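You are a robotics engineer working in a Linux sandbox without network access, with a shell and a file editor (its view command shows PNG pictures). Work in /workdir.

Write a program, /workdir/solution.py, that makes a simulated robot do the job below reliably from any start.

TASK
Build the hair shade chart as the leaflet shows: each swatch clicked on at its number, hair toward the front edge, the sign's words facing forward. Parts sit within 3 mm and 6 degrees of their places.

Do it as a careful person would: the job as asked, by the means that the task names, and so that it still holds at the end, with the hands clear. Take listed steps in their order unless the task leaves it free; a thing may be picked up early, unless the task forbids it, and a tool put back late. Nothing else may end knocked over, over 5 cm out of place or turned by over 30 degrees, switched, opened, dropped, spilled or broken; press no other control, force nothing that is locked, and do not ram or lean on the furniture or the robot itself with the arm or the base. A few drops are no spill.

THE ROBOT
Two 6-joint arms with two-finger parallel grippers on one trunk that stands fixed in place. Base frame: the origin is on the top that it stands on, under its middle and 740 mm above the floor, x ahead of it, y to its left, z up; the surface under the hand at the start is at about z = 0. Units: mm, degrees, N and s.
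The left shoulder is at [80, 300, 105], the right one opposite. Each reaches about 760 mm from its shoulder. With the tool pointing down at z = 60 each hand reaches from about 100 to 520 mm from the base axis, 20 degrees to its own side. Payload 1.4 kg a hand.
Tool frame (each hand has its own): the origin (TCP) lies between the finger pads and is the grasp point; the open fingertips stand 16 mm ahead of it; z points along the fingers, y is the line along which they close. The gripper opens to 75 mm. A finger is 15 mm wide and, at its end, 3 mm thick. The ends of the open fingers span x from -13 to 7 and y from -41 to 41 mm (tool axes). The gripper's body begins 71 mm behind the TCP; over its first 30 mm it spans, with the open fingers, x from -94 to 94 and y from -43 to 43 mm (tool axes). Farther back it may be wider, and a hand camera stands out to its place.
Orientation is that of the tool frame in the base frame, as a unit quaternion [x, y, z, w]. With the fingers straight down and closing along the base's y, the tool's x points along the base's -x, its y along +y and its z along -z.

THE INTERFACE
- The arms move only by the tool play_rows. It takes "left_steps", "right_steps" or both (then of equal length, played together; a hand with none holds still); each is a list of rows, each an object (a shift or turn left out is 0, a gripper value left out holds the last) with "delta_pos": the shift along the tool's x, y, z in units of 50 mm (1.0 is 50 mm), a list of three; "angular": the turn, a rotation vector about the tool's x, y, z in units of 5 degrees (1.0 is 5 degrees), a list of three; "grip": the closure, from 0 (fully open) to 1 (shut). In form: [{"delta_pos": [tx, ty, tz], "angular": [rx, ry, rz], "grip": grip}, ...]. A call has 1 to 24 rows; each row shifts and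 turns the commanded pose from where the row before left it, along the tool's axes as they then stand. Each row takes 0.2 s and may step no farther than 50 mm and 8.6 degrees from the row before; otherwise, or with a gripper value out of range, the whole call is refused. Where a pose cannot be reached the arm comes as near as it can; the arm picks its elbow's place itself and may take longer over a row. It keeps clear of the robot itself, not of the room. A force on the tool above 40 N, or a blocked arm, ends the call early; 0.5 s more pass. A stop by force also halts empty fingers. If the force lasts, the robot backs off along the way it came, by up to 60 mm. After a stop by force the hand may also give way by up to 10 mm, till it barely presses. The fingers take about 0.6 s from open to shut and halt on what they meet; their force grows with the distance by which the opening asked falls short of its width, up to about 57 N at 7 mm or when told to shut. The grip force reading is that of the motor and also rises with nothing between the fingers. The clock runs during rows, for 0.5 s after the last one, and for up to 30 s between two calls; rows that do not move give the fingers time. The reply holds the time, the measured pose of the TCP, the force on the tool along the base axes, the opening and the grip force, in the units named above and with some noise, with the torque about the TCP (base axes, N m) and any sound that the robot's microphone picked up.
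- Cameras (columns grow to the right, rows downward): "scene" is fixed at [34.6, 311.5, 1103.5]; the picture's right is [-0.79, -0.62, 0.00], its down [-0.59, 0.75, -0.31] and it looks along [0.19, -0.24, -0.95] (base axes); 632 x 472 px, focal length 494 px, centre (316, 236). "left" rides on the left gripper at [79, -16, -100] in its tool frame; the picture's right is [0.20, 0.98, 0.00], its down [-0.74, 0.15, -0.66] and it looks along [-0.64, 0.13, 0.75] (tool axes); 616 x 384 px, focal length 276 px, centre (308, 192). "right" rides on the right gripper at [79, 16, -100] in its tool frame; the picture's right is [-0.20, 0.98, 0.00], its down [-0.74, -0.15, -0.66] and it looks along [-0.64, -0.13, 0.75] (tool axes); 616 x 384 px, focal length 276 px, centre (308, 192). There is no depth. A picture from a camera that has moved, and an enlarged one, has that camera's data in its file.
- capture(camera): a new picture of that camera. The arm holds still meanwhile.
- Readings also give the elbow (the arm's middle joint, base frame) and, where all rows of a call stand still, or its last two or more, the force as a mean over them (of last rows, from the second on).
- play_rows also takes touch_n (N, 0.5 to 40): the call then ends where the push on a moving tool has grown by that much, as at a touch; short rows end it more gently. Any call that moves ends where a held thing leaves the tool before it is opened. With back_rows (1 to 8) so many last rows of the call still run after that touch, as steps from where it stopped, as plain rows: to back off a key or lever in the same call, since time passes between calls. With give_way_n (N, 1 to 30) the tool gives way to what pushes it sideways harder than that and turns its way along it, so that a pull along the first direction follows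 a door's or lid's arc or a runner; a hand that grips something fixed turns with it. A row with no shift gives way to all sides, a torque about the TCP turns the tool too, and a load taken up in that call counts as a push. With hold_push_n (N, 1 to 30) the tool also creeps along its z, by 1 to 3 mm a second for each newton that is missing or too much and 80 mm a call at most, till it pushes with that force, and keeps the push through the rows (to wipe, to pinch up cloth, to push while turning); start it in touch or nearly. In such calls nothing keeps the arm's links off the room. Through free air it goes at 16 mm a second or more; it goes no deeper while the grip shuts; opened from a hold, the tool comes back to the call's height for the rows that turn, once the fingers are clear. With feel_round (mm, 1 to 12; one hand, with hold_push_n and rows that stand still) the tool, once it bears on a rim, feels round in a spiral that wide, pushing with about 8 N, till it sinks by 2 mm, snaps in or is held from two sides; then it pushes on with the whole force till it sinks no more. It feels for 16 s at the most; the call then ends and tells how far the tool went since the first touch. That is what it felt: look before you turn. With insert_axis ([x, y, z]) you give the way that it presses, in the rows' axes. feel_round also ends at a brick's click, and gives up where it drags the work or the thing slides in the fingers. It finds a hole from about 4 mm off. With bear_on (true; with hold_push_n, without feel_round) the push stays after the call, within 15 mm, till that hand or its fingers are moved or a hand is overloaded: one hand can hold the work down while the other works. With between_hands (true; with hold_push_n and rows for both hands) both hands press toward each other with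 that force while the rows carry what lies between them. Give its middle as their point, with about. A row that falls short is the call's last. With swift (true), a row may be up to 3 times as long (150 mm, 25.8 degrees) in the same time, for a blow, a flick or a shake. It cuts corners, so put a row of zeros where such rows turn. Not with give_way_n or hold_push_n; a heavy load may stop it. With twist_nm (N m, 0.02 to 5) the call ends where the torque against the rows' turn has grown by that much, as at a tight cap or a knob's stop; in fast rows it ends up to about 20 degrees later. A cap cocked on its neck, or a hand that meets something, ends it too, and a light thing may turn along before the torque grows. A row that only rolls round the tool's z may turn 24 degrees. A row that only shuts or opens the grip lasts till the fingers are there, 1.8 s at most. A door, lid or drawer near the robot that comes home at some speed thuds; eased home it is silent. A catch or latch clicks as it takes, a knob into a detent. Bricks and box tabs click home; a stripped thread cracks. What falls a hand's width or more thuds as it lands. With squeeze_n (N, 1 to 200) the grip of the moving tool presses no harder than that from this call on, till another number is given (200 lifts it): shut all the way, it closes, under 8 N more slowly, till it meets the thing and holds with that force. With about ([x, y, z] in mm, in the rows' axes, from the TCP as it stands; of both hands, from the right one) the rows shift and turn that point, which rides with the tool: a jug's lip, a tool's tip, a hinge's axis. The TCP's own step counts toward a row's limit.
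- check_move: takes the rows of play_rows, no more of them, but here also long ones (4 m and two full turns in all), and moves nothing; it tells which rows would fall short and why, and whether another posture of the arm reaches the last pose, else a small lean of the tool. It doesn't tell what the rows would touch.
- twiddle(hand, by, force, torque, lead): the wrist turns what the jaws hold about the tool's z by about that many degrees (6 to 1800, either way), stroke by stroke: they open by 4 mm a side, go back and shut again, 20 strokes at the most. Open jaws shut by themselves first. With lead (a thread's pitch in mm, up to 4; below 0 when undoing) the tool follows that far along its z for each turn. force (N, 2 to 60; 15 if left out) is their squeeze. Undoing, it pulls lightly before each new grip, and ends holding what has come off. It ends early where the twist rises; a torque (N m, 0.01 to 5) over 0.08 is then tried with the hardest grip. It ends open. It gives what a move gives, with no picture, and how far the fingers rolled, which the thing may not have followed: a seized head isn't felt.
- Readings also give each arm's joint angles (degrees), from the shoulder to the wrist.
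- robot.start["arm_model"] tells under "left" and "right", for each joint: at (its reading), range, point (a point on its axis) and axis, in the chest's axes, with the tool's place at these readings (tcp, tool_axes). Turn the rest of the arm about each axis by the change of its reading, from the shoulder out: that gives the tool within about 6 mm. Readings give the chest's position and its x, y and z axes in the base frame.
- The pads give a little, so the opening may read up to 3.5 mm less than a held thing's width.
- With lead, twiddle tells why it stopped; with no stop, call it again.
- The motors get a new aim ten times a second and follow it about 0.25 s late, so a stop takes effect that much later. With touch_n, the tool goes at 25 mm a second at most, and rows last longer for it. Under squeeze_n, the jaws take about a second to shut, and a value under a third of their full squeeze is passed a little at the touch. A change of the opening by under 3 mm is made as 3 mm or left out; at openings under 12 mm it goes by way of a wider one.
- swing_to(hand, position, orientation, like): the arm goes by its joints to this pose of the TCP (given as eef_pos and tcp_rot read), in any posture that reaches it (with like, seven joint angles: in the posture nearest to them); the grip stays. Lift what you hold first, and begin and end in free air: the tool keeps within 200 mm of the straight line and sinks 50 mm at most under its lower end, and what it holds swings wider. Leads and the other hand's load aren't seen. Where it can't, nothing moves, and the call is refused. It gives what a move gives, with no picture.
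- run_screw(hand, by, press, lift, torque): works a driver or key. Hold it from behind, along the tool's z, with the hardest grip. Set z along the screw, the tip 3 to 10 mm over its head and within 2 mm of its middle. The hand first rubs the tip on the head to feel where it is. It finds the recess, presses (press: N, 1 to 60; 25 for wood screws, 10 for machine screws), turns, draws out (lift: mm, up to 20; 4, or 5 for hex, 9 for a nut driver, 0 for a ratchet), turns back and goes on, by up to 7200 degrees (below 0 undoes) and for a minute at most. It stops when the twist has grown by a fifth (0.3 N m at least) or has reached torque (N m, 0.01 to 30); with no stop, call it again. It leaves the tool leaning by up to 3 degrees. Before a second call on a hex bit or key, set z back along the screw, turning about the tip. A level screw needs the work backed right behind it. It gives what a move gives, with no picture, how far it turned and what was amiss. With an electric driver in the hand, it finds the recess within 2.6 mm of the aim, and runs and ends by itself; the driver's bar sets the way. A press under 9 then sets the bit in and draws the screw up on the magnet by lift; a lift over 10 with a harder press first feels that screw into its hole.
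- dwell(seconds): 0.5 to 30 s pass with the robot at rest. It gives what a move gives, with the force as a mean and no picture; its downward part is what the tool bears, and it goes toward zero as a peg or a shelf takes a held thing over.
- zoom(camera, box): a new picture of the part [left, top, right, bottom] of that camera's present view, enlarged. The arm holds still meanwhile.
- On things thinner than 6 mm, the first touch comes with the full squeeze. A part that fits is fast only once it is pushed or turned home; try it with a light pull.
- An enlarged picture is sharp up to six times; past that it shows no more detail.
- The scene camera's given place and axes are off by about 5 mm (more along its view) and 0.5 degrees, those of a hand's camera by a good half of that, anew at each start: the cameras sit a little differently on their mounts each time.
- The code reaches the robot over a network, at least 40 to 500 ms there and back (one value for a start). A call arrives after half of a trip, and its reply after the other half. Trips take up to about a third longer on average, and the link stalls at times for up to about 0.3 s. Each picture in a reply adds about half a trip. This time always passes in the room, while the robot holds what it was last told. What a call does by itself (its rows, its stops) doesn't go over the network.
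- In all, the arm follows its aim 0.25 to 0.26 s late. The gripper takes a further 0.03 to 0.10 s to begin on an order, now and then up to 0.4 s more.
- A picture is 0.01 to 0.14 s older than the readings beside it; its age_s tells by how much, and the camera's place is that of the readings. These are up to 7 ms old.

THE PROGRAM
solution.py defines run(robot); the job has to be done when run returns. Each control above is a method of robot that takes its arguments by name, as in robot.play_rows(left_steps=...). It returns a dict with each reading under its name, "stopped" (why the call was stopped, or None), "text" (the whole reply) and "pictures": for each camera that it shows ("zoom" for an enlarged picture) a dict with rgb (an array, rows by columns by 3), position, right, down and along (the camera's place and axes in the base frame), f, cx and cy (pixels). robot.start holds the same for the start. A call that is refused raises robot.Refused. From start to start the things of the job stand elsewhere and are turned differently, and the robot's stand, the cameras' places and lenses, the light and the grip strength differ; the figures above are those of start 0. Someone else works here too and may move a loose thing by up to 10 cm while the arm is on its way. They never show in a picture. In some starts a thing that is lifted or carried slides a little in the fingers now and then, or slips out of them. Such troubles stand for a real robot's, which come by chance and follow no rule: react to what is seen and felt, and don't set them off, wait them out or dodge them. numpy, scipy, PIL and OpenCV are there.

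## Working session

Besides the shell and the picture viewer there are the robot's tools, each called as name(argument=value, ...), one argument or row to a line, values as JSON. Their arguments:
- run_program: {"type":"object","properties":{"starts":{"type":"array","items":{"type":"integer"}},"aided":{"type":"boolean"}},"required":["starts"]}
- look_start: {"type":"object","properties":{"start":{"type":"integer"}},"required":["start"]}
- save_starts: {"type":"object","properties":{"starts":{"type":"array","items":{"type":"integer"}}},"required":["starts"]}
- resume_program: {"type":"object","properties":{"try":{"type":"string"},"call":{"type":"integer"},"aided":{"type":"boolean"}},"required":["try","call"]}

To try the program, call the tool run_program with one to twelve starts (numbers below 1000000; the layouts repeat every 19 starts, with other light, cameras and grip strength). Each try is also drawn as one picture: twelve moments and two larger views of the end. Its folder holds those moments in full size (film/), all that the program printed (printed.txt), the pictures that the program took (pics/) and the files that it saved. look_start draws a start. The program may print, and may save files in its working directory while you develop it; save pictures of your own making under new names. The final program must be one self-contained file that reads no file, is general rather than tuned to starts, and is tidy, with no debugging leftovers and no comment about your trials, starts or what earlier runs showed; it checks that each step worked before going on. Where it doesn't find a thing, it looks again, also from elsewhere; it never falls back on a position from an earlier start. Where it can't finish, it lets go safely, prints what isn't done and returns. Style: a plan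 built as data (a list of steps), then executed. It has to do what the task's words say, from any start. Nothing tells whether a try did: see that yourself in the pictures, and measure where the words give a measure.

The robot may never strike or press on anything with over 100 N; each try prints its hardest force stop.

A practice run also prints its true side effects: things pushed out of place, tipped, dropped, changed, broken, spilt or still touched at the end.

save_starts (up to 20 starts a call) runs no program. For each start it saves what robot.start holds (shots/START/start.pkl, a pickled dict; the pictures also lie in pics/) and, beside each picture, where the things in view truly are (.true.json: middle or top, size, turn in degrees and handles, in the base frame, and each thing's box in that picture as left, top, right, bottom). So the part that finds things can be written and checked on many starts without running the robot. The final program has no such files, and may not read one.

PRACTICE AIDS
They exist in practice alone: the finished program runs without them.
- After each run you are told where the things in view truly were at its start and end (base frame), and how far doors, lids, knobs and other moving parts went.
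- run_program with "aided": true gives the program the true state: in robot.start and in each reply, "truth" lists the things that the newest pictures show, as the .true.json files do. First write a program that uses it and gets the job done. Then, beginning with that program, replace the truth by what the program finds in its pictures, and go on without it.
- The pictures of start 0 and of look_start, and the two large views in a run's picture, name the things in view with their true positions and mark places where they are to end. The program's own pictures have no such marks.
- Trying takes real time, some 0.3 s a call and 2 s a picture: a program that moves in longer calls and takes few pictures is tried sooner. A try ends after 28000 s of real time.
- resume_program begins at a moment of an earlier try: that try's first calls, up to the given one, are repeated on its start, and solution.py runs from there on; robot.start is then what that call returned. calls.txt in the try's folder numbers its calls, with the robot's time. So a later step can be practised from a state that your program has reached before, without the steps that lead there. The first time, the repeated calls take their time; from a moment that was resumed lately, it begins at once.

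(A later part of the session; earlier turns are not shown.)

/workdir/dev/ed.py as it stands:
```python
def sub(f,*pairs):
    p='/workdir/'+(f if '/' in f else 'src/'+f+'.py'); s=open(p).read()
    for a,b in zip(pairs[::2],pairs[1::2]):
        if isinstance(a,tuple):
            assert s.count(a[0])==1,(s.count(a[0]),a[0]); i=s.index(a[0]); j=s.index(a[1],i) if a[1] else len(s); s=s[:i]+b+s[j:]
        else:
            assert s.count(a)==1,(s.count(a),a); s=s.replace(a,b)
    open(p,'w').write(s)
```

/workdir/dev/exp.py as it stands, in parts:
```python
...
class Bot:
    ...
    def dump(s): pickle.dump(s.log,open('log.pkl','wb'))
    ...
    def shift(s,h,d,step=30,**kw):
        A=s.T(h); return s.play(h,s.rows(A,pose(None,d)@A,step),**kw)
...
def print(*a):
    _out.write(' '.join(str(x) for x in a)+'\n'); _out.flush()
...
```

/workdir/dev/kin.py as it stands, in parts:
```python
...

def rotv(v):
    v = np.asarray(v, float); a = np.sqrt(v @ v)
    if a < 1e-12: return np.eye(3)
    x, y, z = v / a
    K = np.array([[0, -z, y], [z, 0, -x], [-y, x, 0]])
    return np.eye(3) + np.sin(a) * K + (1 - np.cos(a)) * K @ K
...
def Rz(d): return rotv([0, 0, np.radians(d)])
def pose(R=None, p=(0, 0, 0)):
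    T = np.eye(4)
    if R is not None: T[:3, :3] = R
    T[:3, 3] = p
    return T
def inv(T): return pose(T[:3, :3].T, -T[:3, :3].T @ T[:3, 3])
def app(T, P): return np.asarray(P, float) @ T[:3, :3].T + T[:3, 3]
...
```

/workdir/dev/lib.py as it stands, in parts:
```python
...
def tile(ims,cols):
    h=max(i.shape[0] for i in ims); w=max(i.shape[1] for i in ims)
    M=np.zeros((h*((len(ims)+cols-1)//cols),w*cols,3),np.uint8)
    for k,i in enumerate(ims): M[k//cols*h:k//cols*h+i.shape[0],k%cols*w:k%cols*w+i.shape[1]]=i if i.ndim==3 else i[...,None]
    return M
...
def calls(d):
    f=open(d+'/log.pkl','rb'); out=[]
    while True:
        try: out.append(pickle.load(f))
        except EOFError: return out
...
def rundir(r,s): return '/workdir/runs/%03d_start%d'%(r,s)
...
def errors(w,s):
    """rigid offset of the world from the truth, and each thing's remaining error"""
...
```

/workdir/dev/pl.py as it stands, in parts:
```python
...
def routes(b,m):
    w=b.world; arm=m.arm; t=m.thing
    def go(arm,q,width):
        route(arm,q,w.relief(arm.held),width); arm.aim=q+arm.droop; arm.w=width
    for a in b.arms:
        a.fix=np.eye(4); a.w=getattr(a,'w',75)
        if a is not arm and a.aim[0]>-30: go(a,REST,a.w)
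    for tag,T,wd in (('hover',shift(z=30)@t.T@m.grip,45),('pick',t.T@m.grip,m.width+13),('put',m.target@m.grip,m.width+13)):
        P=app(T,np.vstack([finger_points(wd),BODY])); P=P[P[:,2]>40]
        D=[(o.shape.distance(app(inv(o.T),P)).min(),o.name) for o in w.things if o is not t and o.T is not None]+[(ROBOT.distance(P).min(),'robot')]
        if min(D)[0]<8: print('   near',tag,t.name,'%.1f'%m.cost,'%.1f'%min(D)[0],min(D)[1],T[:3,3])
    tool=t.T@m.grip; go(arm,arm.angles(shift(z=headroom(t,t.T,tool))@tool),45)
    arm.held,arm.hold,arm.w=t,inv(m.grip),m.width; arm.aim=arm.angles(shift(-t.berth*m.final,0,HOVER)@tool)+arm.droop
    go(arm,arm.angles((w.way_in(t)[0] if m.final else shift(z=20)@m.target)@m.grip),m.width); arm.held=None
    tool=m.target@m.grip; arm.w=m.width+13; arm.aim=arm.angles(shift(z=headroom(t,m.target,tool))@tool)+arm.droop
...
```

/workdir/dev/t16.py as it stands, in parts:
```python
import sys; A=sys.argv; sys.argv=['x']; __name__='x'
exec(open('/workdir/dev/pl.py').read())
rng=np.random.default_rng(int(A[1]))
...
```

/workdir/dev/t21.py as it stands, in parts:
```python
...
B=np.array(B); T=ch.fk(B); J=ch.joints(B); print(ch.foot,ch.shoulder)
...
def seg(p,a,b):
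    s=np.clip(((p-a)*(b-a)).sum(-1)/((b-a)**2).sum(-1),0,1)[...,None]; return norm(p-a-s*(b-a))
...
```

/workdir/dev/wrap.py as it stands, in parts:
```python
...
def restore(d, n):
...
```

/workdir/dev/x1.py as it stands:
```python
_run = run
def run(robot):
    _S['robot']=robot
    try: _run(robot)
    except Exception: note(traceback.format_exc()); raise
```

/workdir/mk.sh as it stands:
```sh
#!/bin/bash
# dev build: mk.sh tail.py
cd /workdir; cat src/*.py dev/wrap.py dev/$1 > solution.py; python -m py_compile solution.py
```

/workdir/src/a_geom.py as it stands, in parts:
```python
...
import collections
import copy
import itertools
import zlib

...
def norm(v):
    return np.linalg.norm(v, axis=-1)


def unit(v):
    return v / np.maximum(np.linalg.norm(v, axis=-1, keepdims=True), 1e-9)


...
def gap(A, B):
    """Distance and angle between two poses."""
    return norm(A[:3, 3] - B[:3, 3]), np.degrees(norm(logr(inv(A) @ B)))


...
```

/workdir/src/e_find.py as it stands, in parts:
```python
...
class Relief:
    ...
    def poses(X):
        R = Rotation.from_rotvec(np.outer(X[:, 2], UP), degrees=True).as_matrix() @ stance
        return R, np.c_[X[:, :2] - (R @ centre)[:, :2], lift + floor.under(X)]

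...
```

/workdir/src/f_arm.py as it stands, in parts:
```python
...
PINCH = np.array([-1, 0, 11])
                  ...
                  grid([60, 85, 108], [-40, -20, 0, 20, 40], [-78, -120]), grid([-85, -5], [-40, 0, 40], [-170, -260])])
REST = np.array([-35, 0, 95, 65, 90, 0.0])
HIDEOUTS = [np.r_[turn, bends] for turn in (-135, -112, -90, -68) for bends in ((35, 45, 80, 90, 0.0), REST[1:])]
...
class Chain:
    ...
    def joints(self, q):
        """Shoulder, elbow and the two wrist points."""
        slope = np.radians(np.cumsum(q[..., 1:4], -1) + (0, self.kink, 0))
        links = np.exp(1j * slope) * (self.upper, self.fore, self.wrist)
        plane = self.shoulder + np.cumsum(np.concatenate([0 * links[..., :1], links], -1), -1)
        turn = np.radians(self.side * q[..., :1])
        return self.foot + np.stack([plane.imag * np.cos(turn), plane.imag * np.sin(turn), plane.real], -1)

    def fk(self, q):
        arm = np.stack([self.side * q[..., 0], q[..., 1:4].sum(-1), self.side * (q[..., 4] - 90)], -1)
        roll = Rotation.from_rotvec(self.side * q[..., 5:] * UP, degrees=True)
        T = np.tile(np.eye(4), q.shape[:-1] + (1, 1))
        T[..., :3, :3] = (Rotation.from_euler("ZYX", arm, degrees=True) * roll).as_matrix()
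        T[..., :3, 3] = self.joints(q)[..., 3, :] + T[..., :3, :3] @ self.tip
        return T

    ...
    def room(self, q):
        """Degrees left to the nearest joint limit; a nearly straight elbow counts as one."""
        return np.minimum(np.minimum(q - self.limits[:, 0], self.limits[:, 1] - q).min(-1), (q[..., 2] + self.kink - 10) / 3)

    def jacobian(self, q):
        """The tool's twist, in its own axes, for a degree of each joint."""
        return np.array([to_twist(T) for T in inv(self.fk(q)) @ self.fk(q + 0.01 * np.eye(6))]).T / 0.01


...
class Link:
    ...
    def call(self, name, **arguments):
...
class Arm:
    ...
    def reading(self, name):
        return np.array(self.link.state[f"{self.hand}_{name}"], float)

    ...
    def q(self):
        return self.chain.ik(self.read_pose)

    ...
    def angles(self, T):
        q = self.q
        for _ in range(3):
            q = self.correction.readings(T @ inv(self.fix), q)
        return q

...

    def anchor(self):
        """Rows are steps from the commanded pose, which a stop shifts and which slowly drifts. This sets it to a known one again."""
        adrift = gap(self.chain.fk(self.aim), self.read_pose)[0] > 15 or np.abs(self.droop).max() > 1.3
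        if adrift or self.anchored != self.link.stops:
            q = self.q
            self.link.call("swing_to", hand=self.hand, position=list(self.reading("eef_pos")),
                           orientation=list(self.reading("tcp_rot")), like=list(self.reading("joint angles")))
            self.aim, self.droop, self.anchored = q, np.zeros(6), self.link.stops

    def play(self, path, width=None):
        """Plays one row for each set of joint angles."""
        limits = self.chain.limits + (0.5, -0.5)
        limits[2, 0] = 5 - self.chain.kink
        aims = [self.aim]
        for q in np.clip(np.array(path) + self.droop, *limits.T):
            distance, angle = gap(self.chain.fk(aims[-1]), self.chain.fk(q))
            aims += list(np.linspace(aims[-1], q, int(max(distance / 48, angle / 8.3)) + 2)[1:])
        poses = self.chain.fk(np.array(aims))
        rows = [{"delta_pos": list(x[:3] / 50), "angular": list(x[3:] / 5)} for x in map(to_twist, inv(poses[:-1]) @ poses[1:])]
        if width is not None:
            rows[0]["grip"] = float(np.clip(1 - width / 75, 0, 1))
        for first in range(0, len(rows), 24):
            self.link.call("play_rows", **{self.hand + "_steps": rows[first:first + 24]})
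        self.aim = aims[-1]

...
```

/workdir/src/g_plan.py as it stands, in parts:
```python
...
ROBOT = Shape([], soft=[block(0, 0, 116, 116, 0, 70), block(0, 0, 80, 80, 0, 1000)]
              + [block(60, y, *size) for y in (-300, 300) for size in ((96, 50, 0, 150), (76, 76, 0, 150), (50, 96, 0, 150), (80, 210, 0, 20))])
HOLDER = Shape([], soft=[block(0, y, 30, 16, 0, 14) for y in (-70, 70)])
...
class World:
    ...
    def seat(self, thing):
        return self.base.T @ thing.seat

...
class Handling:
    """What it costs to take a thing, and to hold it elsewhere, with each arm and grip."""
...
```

```bash
cd /workdir && cat > dev/t22.py <<'EOF'
__name__='x'; exec(open('/workdir/dev/t21.py').read())
def dist(x,B):
    T=ch.fk(B); J=ch.joints(B); S=x[:-2].reshape(-1,4); C=app(T,S[:,:3])
    up=seg(C,J[:,None,0],J[:,None,1]); ft=seg(C,ch.foot,ch.foot+(0,0,x[-2]))-x[-1]
    return np.minimum(up,ft)-S[:,3], up<ft
for x0 in ([80,16,-100,60, 0,0,-85,100, 0,0],[80,16,-100,60, 0,30,-85,80, 0,-30,-85,80, 0,0,0,70, 100,10],[90,16,-100,60,60,16,-100,60, -30,30,-85,80, -30,-30,-85,80, 0,0,0,70, 100,10]):
    r=least_squares(lambda x:np.r_[dist(x,B)[0].min(1),0.02*(x-x0)],x0,loss='soft_l1',f_scale=3); D,u=dist(r.x,B); e=D.min(1)
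    print(r.x.round(),np.percentile(e,[0,5,25,50,75,95,100]),e[-3:],np.bincount(D.argmin(1)),u[np.arange(len(B)),D.argmin(1)].mean())
v=B[:,2]+0.3*B[:,3]
for lo in range(-120,120,15):
    k=(B[:,5]>=lo)&(B[:,5]<lo+15); print(lo,np.sort(v[k])[:9].round(1))
EOF
python dev/t22.py | tail -19
python - <<'EOF'
exec(open('/workdir/dev/lib.py').read())
Q=[]
for d in glob.glob('/workdir/runs/0[12][0-9]_*'):
    try:
        for n,name,a,e in calls(d):
            for h in ('left','right'):
                if h+'_steps' in a: Q.append(np.r_[np.delete(e[h+'_joint angles'],2),e[h+'_eef_pos'],int(d.split('start')[1])%19])
    except Exception: pass
Q=np.array(Q); v=Q[:,2]+.3*Q[:,3]; print(len(Q),(v>148).sum(),(v>150).sum(),(v>152).sum())
for i in np.argsort(-v)[:60:2]: print(v[i].round(1),Q[i].round())
EOF
```

```text
[  60.1 -300.1    0. ] (105+20.000886574565346j)
dist to ROBOT [-33. -27. -27. -25. -24. -21. -21. -19. -19. -18. -18. -18. -18. -18. -18. -17. -16. -16. -15. -14. -14. -13. -13. -12. -11. -10.  -9.  -9.  -9.  -9.  -9.  -8.  -8.  -7.  -7.  -6.  -6.  -5.  -5.
  -5.  -5.  -5.  -5.  -5.  -5.  -5.  -5.  -4.  -4.  -4.  -4.  -3.  -3.  -3.  -3.  -2.  -2.  -2.  -2.  -1.  -0.  -0.  -0.   1.   1.   1.   1.   1.   2.   2.   3.   3.   4.   4.   4.   4.   4.   4.
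   4.   6.   6.   6.   8.   8.   8.   8.   8.   9.   9.   9.  10.  11.  12.  12.  13.  13.  13.  13.  14.  14.  14.  15.  15.  15.  16.  16.  16.  16.  17.  17.  18.  19.  19.  20.  20.  21.  21.
  23.  23.  23.  23.  23.  24.  24.  25.  26.  26.  28.  29.  31.  31.  31.  34.  34.  34.  36.  40.  42.  42.  44.  45.  45.]
13568 865 704 530
171.1 [  -1.  -24.  162.   31.   38.  102.  222. -147.   66.    1.]
170.6 [  -0.  -19.  166.   16.   34.  110.  233. -140.   62.   10.]
169.8 [  -3.  -27.  158.   40.   39.  100.  222. -151.   85.    1.]
169.6 [  -0.  -28.  161.   30.   34.  110.  232. -140.   94.   10.]
167.1 [  -3.   -7.  158.   31.   27.   86.  222. -140.   74.    2.]
166.8 [  27.  -21.  151.   54.   72.   68.  130. -165.   22.    2.]
166.4 [  -3.  -12.  154.   40.   28.   85.  222. -141.   91.    2.]
166.2 [  -5.   -3.  155.   37.   30.   83.  224. -149.   64.   17.]
165.8 [  -5.   -3.  155.   37.   30.   83.  225. -148.   63.   17.]
165.6 [  -5.   -3.  154.   37.   30.   83.  226. -148.   64.   17.]
165.4 [ -52.  -30.  149.   54.   81.  -70.  136. -422.   22.    2.]
165.2 [  -5.  -11.  151.   48.   30.   83.  225. -148.   97.   17.]
164.8 [  67.  -25.  147.   61.  102.  110.  114. -156.   21.    2.]
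164.8 [  67.  -24.  147.   60.  102.  110.  114. -156.   20.    2.]
164.4 [ -50.  -28.  148.   55.   82.  -69.  140. -421.   22.    2.]
164.1 [  53.  -33.  150.   47.  107.   54.  171. -180.   28.    9.]
164.1 [  27.  -24.  145.   62.   72.   68.  130. -165.   51.    2.]
164.0 [ -51.  -19.  147.   57.   74.   72.  210. -348.   31.   12.]
162.8 [ -52.  -22.  144.   64.   74.   72.  205. -348.   51.   12.]
162.2 [ -52.  -29.  144.   60.   81.  -70.  138. -422.   42.    2.]
162.1 [  -4.  -20.  143.   63.   68. -109.  217. -286.   24.    7.]
162.0 [   9.  -12.  144.   61.   81.   34.  151. -234.   25.    9.]
162.0 [  -4.  -20.  143.   63.   68. -109.  218. -286.   25.    7.]
161.8 [  -4.  -19.  143.   63.   68. -110.  219. -287.   25.    7.]
161.3 [ -52.  -32.  143.   62.   81.  -69.  137. -424.   53.    2.]
161.0 [  68.  -27.  140.   69.  102.  111.  112. -154.   53.    2.]
160.9 [  -5.  -18.  142.   63.   68. -110.  222. -290.   26.    7.]
160.8 [ -50.  -30.  142.   63.   82.  -69.  140. -421.   51.    2.]
160.5 [ -22.  -18.  144.   54.   84.   79.  232. -307.   23.   10.]
160.5 [  84.  -22.  146.   49.  118.   85.  118. -121.   22.   18.]<string>:18: RuntimeWarning: invalid value encountered in divide
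Traceback (most recent call last):
  File "/workdir/dev/t22.py", line 7, in <module>
    r=least_squares(lambda x:np.r_[dist(x,B)[0].min(1),0.02*(x-x0)],x0,loss='soft_l1',f_scale=3); D,u=dist(r.x,B); e=D.min(1)
ValueError: Residuals are not finite in the initial point.
```

```bash
cd /workdir && cat > dev/t22.py <<'EOF'
__name__='x'; exec(open('/workdir/dev/t21.py').read())
Q=[]
for d in glob.glob('/workdir/runs/0[12][0-9]_*'):
    try:
        for n,name,a,e in calls(d):
            if 'right_steps' in a and 'out of reach' not in e['text']: Q.append(np.r_[np.delete(e['right_joint angles'],2),e['right_eef_pos'],int(d.split('start')[1])%19])
    except Exception: pass
Q=np.array(Q); Q=Q[Q[:,2]>120]; pickle.dump((B,Q),open('/workdir/dev/self.pkl','wb'))
def dist(x,B):
    T=ch.fk(B); J=ch.joints(B); S=x[:-2].reshape(-1,4); C=app(T,S[:,:3])
    up=seg(C,J[:,None,0],J[:,None,1]); ft=seg(C,ch.foot,ch.foot+(0,0,x[-2]))-x[-1]
    return np.minimum(up,ft)-S[:,3], up<ft
for x0 in ([80,16,-100,60, 0,0,-85,100, 100,0],[80,16,-100,60, 0,30,-85,80, 0,-30,-85,80, 0,0,0,70, 100,10],[90,16,-100,60,60,16,-100,60, -30,30,-85,80, -30,-30,-85,80, 0,0,0,70, 100,10]):
    r=least_squares(lambda x:np.r_[dist(x,B)[0].min(1),0.05*(x-x0)],x0,loss='soft_l1',f_scale=3); D,u=dist(r.x,B); e=D.min(1)
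    print(r.x.round(),np.percentile(e,[0,5,25,50,75,95,100]),e[-3:],np.bincount(D.argmin(1)),u[np.arange(len(B)),D.argmin(1)].mean())
    print('   used',np.sort(dist(r.x,Q[:,:6])[0].min(1))[:200:10])
EOF
python dev/t22.py | tail -6
```

```text
[  80.   19. -123.   67.  -44.    1.  -64.  123.  100.    0.] [-21.31 -14.89  -4.77   0.22   4.61  18.93  33.2 ] [3.9  4.19 0.25] [51 91] 1.0
   used [ 0.3   5.96  8.16  9.1  10.53 11.48 12.22 13.42 15.44 15.99 16.65 18.28 20.06 21.04 21.75 22.42 23.16 23.49 25.09 25.87]
[  80.   19. -125.   66.  -16.   48.  -65.   75.  -23.  -42.  -61.   83.  -10.   14.    4.   82.   98.    6.] [-12.03  -9.72  -3.15  -0.07   4.08  18.47  39.85] [4.08 4.34 0.34] [52 32 39 19] 0.9859154929577465
   used [ 0.39  4.84  7.16  8.34  9.59 11.47 12.45 14.62 15.89 16.32 17.41 19.48 20.24 21.12 21.84 22.51 23.29 23.64 24.23 25.  ]
[  82.   19. -124.   65.   60.   13. -106.   62.  -17.   47.  -67.   77.  -25.  -39.  -57.   86.   -7.   22.   -6.   75.  102.    9.] [-13.59  -8.73  -2.86   0.04   3.37  16.39  41.2 ] [3.94 4.2  0.28] [49  2 33 43 15] 0.971830985915493
   used [ 0.33  4.67  6.65  8.46  9.19 11.25 12.33 14.45 15.66 16.14 17.17 19.31 20.   21.03 21.63 22.38 23.01 23.43 24.28 24.98]
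```

```bash
cd /workdir && cat > /tmp/e.py <<'EOF'
exec(open('/workdir/dev/ed.py').read())
sub('a_geom', "import copy\n", "import contextlib\nimport copy\n")
sub('f_arm', "REST = np.array(", "# Balls (x, y, z, radius) round the right hand's camera, body and fingers that the upper arm's axis must keep out of.\nBULGES = np.array([(80, 19, -124, 73), (-20, 45, -63, 82), (-20, -45, -63, 84), (-10, 0, 4, 86)])\nREST = np.array(",
('        """Degrees left to the nearest joint limit;', "    def jacobian"), '''        """Degrees left to the nearest joint limit. A nearly straight elbow counts as one, and so does the hand near the upper arm."""
        shoulder, elbow = np.split(self.joints(q)[..., :2, :], 2, -2)
        balls, along = app(self.fk(q), BULGES[:, :3] * (1, self.side, 1)) - shoulder, unit(elbow - shoulder)
        apart = norm(balls - np.maximum((balls * along).sum(-1, keepdims=True), 0) * along) - BULGES[:, 3]
        return np.concatenate([q - self.limits[:, 0], self.limits[:, 1] - q, (q[..., 2:3] + self.kink - 10) / 3, apart / 2.5], -1).min(-1)

''',
('    def anchor(self):', "    def play"), '''    def anchor(self):
        """Rows are steps from the commanded pose, which a stop shifts and which slowly drifts. This sets it to a known one again.

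        A cramped arm refuses that; then the pose as read has to do till the next time.
        """
        adrift = gap(self.chain.fk(self.aim), self.read_pose)[0] > 15 or np.abs(self.droop).max() > 1.3
        if adrift or self.anchored != self.link.stops:
            self.aim, self.droop, self.anchored = self.q, np.zeros(6), None
            with contextlib.suppress(Setback):
                self.link.call("swing_to", hand=self.hand, position=list(self.reading("eef_pos")),
                               orientation=list(self.reading("tcp_rot")), like=list(self.reading("joint angles")))
                self.anchored = self.link.stops

''')
sub('dev/pl.py', "if min(D)[0]<8:", "if min(D)[0]<5:")
EOF
python /tmp/e.py; export OMP_NUM_THREADS=1 OPENBLAS_NUM_THREADS=1; (python dev/pl.py h0 > /tmp/p0.txt 2>&1 & python dev/pl.py h1 > /tmp/p1.txt 2>&1; wait); cat /tmp/p0.txt /tmp/p1.txt | cut -c1-250
```

```text
Traceback (most recent call last):
  File "/workdir/dev/pl.py", line 31, in <module>
    t1=time.time(); m=clearing_move(w,b.arms,t) or onward_move(w,b.arms,t); worst=max(worst,time.time()-t1)
                                                   ~~~~~~~~~~~^^^^^^^^^^^^
  File "/workdir/src/g_plan.py", line 178, in onward_move
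    ways = Handling(world, arms, thing)
  File "/workdir/src/g_plan.py", line 108, in __init__
    takings = np.array([self.rate(unsunk, skew=k) for k in range(len(self.skewed))])
                        ~~~~~~~~~^^^^^^^^^^^^^^^^
  File "/workdir/src/g_plan.py", line 117, in rate
    return np.concatenate([self.skewed[skew].rate(arm, T, others or [shift(z=HOVER) @ T], self.relief) for arm in self.arms])
                           ~~~~~~~~~~~~~~~~~~~~~~^^^^^^^^^^^^^^^^^^^^^^^^^^^^^^^^^^^^^^^^^^^^^^^^^^^^^
  File "/workdir/src/g_plan.py", line 74, in rate
    room, bend = arm.chain.room(q).min(0), q[..., 2].min(0) + arm.chain.kink
                 ~~~~~~~~~~~~~~^^^
  File "/workdir/src/f_arm.py", line 80, in room
    balls, along = app(self.fk(q), BULGES[:, :3] * (1, self.side, 1)) - shoulder, unit(elbow - shoulder)
                       ~~~~~~~^^^
  File "/workdir/src/f_arm.py", line 56, in fk
    roll = Rotation.from_rotvec(self.side * q[..., 5:] * UP, degrees=True)
  File "scipy/spatial/transform/_rotation.pyx", line 1280, in scipy.spatial.transform._rotation.Rotation.from_rotvec
ValueError: Expected `rot_vec` to have shape (3,) or (N, 3), got (2, 190, 3)
Traceback (most recent call last):
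  File "/workdir/dev/pl.py", line 31, in <module>
    t1=time.time(); m=clearing_move(w,b.arms,t) or onward_move(w,b.arms,t); worst=max(worst,time.time()-t1)
                                                   ~~~~~~~~~~~^^^^^^^^^^^^
  File "/workdir/src/g_plan.py", line 178, in onward_move
    ways = Handling(world, arms, thing)
  File "/workdir/src/g_plan.py", line 108, in __init__
    takings = np.array([self.rate(unsunk, skew=k) for k in range(len(self.skewed))])
                        ~~~~~~~~~^^^^^^^^^^^^^^^^
  File "/workdir/src/g_plan.py", line 117, in rate
    return np.concatenate([self.skewed[skew].rate(arm, T, others or [shift(z=HOVER) @ T], self.relief) for arm in self.arms])
                           ~~~~~~~~~~~~~~~~~~~~~~^^^^^^^^^^^^^^^^^^^^^^^^^^^^^^^^^^^^^^^^^^^^^^^^^^^^^
  File "/workdir/src/g_plan.py", line 74, in rate
    room, bend = arm.chain.room(q).min(0), q[..., 2].min(0) + arm.chain.kink
                 ~~~~~~~~~~~~~~^^^
  File "/workdir/src/f_arm.py", line 80, in room
    balls, along = app(self.fk(q), BULGES[:, :3] * (1, self.side, 1)) - shoulder, unit(elbow - shoulder)
                       ~~~~~~~^^^
  File "/workdir/src/f_arm.py", line 56, in fk
    roll = Rotation.from_rotvec(self.side * q[..., 5:] * UP, degrees=True)
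  File "scipy/spatial/transform/_rotation.pyx", line 1280, in scipy.spatial.transform._rotation.Rotation.from_rotvec
ValueError: Expected `rot_vec` to have shape (3,) or (N, 3), got (2, 190, 3)
```

```bash
cd /workdir && cat > /tmp/e.py <<'EOF'
exec(open('/workdir/dev/ed.py').read())
sub('a_geom', ("def rotv(v):", "def pose("), '''def spin(axis, deg):
    """Rotation matrix about a unit axis, or a stack of them for many angles."""
    (x, y, z), a = axis, np.radians(deg)[..., None, None]
    K = np.array([[0, -z, y], [z, 0, -x], [-y, x, 0]])
    return np.eye(3) + np.sin(a) * K + (1 - np.cos(a)) * (K @ K)


Rx, Ry, Rz = (functools.partial(spin, axis) for axis in np.eye(3))


def rotv(v):
    """Rotation matrix of a rotation vector in radians."""
    return spin(unit(v), np.degrees(norm(v)))


def logr(R):
    return Rotation.from_matrix(R[:3, :3]).as_rotvec()


''', "import itertools\n", "import functools\nimport itertools\n")
sub('f_arm', ("        arm = np.stack([self.side * q[..., 0]", "        T[..., :3, 3] ="), '''        T = np.tile(np.eye(4), q.shape[:-1] + (1, 1))
        T[..., :3, :3] = Rz(self.side * q[..., 0]) @ Ry(q[..., 1:4].sum(-1)) @ Rx(self.side * (q[..., 4] - 90)) @ Rz(self.side * q[..., 5])
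''')
EOF
python /tmp/e.py; python dev/t22.py | tail -2; export OMP_NUM_THREADS=1 OPENBLAS_NUM_THREADS=1; (python dev/pl.py h0 > /tmp/p0.txt 2>&1 & python dev/pl.py h1 > /tmp/p1.txt 2>&1; wait); cat /tmp/p0.txt /tmp/p1.txt | cut -c1-250
```

```text
[  82.   19. -124.   65.   60.   13. -106.   62.  -17.   47.  -67.   77.  -25.  -39.  -57.   86.   -7.   22.   -6.   75.  102.    9.] [-13.59  -8.73  -2.86   0.04   3.37  16.39  41.2 ] [3.94 4.2  0.28] [50  1 33 43 15] 0.971830985915493
   used [ 0.33  4.67  6.65  8.46  9.19 11.25 12.33 14.45 15.66 16.14 17.18 19.31 20.   21.03 21.63 22.38 23.01 23.43 24.28 24.98]
   ROUTE warm strip 6 [150.75 135.36 119.86 102.27  59.6    9.95   0.     0.     0.     0.     0.     0.  ] [491.88 466.23  56.71 358.92  68.09  63.76]
0 moves 23 21s worst 3 
2 moves 24 40s worst 15 right post:rrr [3.9 2.1 0. ]
4 moves 25 31s worst 6 swatch 4.0:r(left post [134.  68.] 0)rl [1.4 1.4 0.2]
6 moves 23 24s worst 7 swatch 6.4:r(left post [ 326. -436.] 0)rr [1.1 1.4 0.1]
8 moves 24 36s worst 15 right post:rrr [3.2 2.1 0. ]
   ROUTE None 3 [71.51 56.59 41.65 30.16 30.16 30.16 30.16 30.16 30.16 30.16 30.16 30.16] [ 314.04 -477.87  166.59  321.15 -291.38   51.82]
10 moves 24 40s worst 15 swatch 6.4:r(right post [ 326. -436.] 0)rr [1.1 1.4 0.2]; left post:rrl [3.4 2.1 0.1]
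12 moves 22 18s worst 3 
14 moves 24 36s worst 14 right post:rrr [3.9 2.2 0. ]
17 moves 24 36s worst 14 left post:rrl [3.9 2.1 0. ]
1 moves 24 37s worst 14 right post:rrl [4.  2.4 0.2]
3 moves 24 27s worst 3 
5 moves 23 25s worst 6 swatch 5.6:r(right post [ 134. -436.] 0)r [1.2 0.5]
7 moves 25 45s worst 15 swatch 1.0:r(left post [134.  68.] 0)rl [1.4 1.3 0.2]; right post:rrr [3.3 2.1 0.1]
   ROUTE swatch 1.0 5 [ 886.87  871.9   856.92  836.95  811.98  780.91  811.61 1516.79 1512.22 1425.17 1439.49 1411.18] [ 250.43 -246.1    52.98  114.78   67.1    44.98]
   near pick swatch 6.4 6.9 1.7 robot [ 156.3  -236.09   25.53]
   near pick right post 0.1 4.4 sign [ 390.9  -221.45   70.27]
9 moves 22 23s worst 7 swatch 6.4:rr [6.9 0.2]
   ROUTE swatch 8.3 4 [104.7   89.65  74.61  54.55  41.73  41.73  47.77  41.73  41.73  41.73  41.73  41.73] [ 318.86 -181.4    55.45  311.81 -112.95   46.14]
11 moves 25 27s worst 3 
13 moves 23 20s worst 3 
   ROUTE warm strip 6 [129.18 114.11  99.02  78.87  48.62   4.93   0.     0.     0.     0.     0.     0.  ] [464.87 408.9   59.19 338.29  24.93  65.37]
16 moves 21 19s worst 3 swatch 10.0:unseen
18 moves 24 29s worst 7 swatch 1.0:r(right post [ 134. -424.] 0)rl [1.2 1.5 0.3]
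```

```bash
cd /workdir && cat > dev/t23.py <<'EOF'
exec(open('/workdir/dev/lib.py').read())
for d in sorted(glob.glob('/workdir/runs/029_*')+glob.glob('/workdir/runs/023_*'))+[rundir(17,47)]:
    s=int(d.split('start')[1]); cs=sorted(int(os.path.basename(f)[1:5]) for f in glob.glob(d+'/c*.pkl'))
    b=restore(d,cs[0]); w=b.world; off,E=errors(w,s)
    print(s,[(np.round(app(inv(w.M),a.chain.foot)-a.chain.foot)[:2],np.round(app(a.correction.errors(REST)[0],a.chain.foot)-a.chain.foot)[:2]) for a in b.arms])
    if s%19==9:
        t=w.parts[8]
        for p in w.parts[:8]: p.T=w.seat(p); p.seated=True
        T0=t.T
        for dx in (-12,-8,-4,0,4,8):
            t.T=shift(dx*.8,dx*.6)@T0; h=Handling(w,b.arms,t); k=h.taking.argsort()[:3]; print('  ',dx,np.isfinite(h.taking).sum(),h.taking[k],[app(h.skewed[0].poses[i%384],PINCH)[0].round() for i in k])
EOF
python dev/t23.py | sed 's/array//g;s/np.float64//g'
```

```text
101 [(([2., 2.]), ([-3.,  1.])), (([-5.,  2.]), ([-2.,  2.]))]
102 [(([-11., -10.]), ([ -2., -11.])), (([-14., -10.]), ([ -8., -12.]))]
105 [(([-3., -6.]), ([-17.,  -7.])), (([-2., -6.]), ([ 7., -7.]))]
106 [(([-13.,  -2.]), ([-19.,   1.])), (([-5., -2.]), ([ 0., -3.]))]
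112 [(([3., 1.]), ([-4., -1.])), (([5., 1.]), ([10.,  3.]))]
60 [(([-8.,  6.]), ([-1.,  3.])), (([-6.,  6.]), ([-2.,  5.]))]
119 [(([-4., -9.]), ([-2., -6.])), (([-6., -9.]), ([-4., -6.]))]
123 [(([-5.,  7.]), ([-1.,  0.])), (([-0.,  7.]), ([ 9., 11.]))]
   -12 3 [5.49 5.56 8.08] [(-4.0), (-1.0), (-28.0)]
   -8 6 [5.37 5.39 5.44] [(-4.0), (-4.0), (-1.0)]
   -4 9 [3.68 5.27 5.27] [(-28.0), (-4.0), (-4.0)]
   0 11 [0.93 0.96 3.68] [(-1.0), (-4.0), (-28.0)]
   4 12 [0.68 0.72 0.93] [(-4.0), (-1.0), (-1.0)]
   8 17 [0.54 0.58 0.68] [(-4.0), (-4.0), (-4.0)]
124 [(([ 0., -6.]), ([-13.,  -7.])), (([-2., -6.]), ([ 6., -6.]))]
132 [(([10., -1.]), ([10.,  3.])), (([14., -1.]), ([24.,  4.]))]
220022 [(([ 7., -7.]), ([-3., -9.])), (([ 2., -7.]), ([15., -3.]))]
440044 [(([-11., -16.]), ([-15., -22.])), (([ -4., -16.]), ([-5., -8.]))]
47 [(([-1.,  1.]), ([1., 3.])), (([2., 1.]), ([8., 3.]))]
   -12 1 [4.08  inf  inf] [(-28.0), (-28.0), (-28.0)]
   -8 3 [4.08 5.39 8.06] [(-28.0), (-4.0), (-28.0)]
   -4 5 [5.29 5.35 7.85] [(-4.0), (-1.0), (-28.0)]
   0 9 [3.66 5.18 5.24] [(-28.0), (-4.0), (-1.0)]
   4 10 [0.91 0.93 3.65] [(-1.0), (-4.0), (-28.0)]
   8 15 [0.9  0.92 3.44] [(-1.0), (-4.0), (-28.0)]
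```

```bash
cd /workdir && cat > /tmp/e.py <<'EOF'
exec(open('/workdir/dev/ed.py').read())
sub('g_plan', "((96, 50, 0, 150), (76, 76, 0, 150), (50, 96, 0, 150), (80, 210, 0, 20))", "((86, 44, 0, 150), (66, 66, 0, 150), (44, 86, 0, 150), (80, 210, 0, 20))")
EOF
python /tmp/e.py; cat > dev/mg.py <<'EOF'
import re,glob,sys,collections,numpy as np
D=collections.defaultdict(list)
for a in sys.argv[1:]:
  for f in glob.glob('/workdir/runs/%s*/out.txt'%a):
    for l in open(f):
        m=re.match(r'(\d+) \d+ +(lying|in hand|confirm) (.*?) \[.*\] \[(.*)\]',l)
        if m:
            p,e,k=map(float,m[4].split()); kind=[w for w in('swatch','strip','post','sign','tray') if w in m[3]][0]
            pr=dict(swatch=1.5,strip=1.1,post=1.5,sign=1.4,tray=.95)[kind]; sc=p+e+.5*k
            D[m[2],kind].append(({'lying':e+.25*(sc-pr),'in hand':e,'confirm':sc}[m[2]],f.split('/')[-2][-12:].replace('_start','/')+':'+m[1]))
        m=re.match(r'(\d+) \d+ +look \w+ (\w+) .* ([\d.]+) (\d+)$',l)
        if m: D['look',m[2]].append((float(m[3])-1/np.sqrt(int(m[4])+1),f.split('/')[-2][-12:].replace('_start','/')+':'+m[1]))
for k,v in sorted(D.items()):
    v.sort(); print(k,len(v),'med %.2f'%v[len(v)//2][0],' '.join('%.2f(%s)'%x for x in v[:6]))
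EOF
python dev/mg.py 022 023 029; ./mk.sh x1.py
```

```text
('confirm', 'post') 278 med 1.73 0.61(022/92:236) 0.97(023/102:668) 0.97(023/102:722) 0.97(023/102:740) 0.97(023/102:758) 0.97(023/102:776)
('confirm', 'sign') 138 med 1.61 0.12(023/102:668) 0.13(022/91:645) 0.67(022/90:613) 0.82(022/90:649) 0.82(022/90:667) 0.82(022/90:685)
('confirm', 'strip') 415 med 1.20 0.57(023/60:60) 0.93(023/60:295) 0.93(023/60:390) 0.93(023/60:481) 0.93(023/60:504) 0.93(023/60:553)
('confirm', 'swatch') 1678 med 1.93 -0.10(022/91:312) 0.05(/220022:191) 0.10(022/92:236) 0.25(023/106:283) 0.25(023/106:386) 0.25(023/106:386)
('confirm', 'tray') 280 med 1.45 0.78(023/106:488) 0.81(023/106:449) 0.83(023/106:488) 0.84(023/106:386) 0.85(023/106:119) 0.85(023/106:386)
('in hand', 'post') 95 med 0.73 0.50(023/101:540) 0.55(023/101:484) 0.56(022/92:511) 0.58(023/60:536) 0.60(023/60:534) 0.61(022/93:481)
('in hand', 'sign') 95 med 0.63 0.48(023/101:590) 0.49(023/60:608) 0.50(023/105:600) 0.50(023/60:587) 0.50(023/60:591) 0.50(023/60:594)
('in hand', 'strip') 110 med 0.83 0.73(022/94:52) 0.73(023/112:69) 0.73(029/132:55) 0.74(/220022:47) 0.74(/220022:49) 0.74(022/94:55)
('in hand', 'swatch') 444 med 0.81 0.58(/220022:333) 0.59(022/88:243) 0.63(023/101:169) 0.65(023/101:181) 0.66(023/101:171) 0.67(022/88:203)
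('look', 'False') 665 med 0.67 0.21(023/106:25) 0.29(023/106:44) 0.35(023/106:50) 0.39(023/106:44) 0.41(022/93:548) 0.41(023/106:25)
('look', 'True') 952 med 0.69 0.41(023/106:67) 0.46(023/106:65) 0.46(022/90:497) 0.48(023/106:74) 0.50(029/123:71) 0.51(029/123:69)
('lying', 'post') 99 med 0.91 0.59(023/102:439) 0.59(023/112:449) 0.63(023/102:428) 0.63(/220022:394) 0.64(023/60:509) 0.69(022/93:529)
('lying', 'sign') 27 med 0.79 0.65(022/92:558) 0.67(022/88:616) 0.69(023/60:558) 0.70(/220022:463) 0.70(023/101:569) 0.74(023/60:687)
('lying', 'strip') 116 med 0.90 0.12(023/60:65) 0.19(023/60:65) 0.31(023/112:44) 0.40(023/112:44) 0.73(022/90:44) 0.73(023/60:127)
('lying', 'swatch') 446 med 0.94 -0.40(029/132:125) -0.35(029/132:125) -0.31(022/94:370) -0.31(022/94:370) -0.30(023/101:347) -0.30(023/101:347)
```

```bash
cd /workdir && ls && cp -r src keep/src_031 && ./mk.sh x1.py && python -m py_compile solution.py && wc -l solution.py src/*.py && cat mk.sh && cat dev/x1.py 2>/dev/null | head -30; free -g; nproc
```

```text
__pycache__
dev
keep
mk.sh
mont.py
pics
runs
shots
solution.py
src
start0
v
  2130 solution.py
   104 src/a_geom.py
    95 src/b_shapes.py
   291 src/c_view.py
   287 src/d_parts.py
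   174 src/e_find.py
   316 src/f_arm.py
   237 src/g_plan.py
   239 src/h_eyes.py
   321 src/i_job.py
  4194 total
#!/bin/bash
# dev build: mk.sh tail.py
cd /workdir; cat src/*.py dev/wrap.py dev/$1 > solution.py; python -m py_compile solution.py
_run = run
def run(robot):
    _S['robot']=robot
    try: _run(robot)
    except Exception: note(traceback.format_exc()); raise
               total        used        free      shared  buff/cache   available
Mem:               3           0           3           0           0           3
Swap:              0           0           0
2
```

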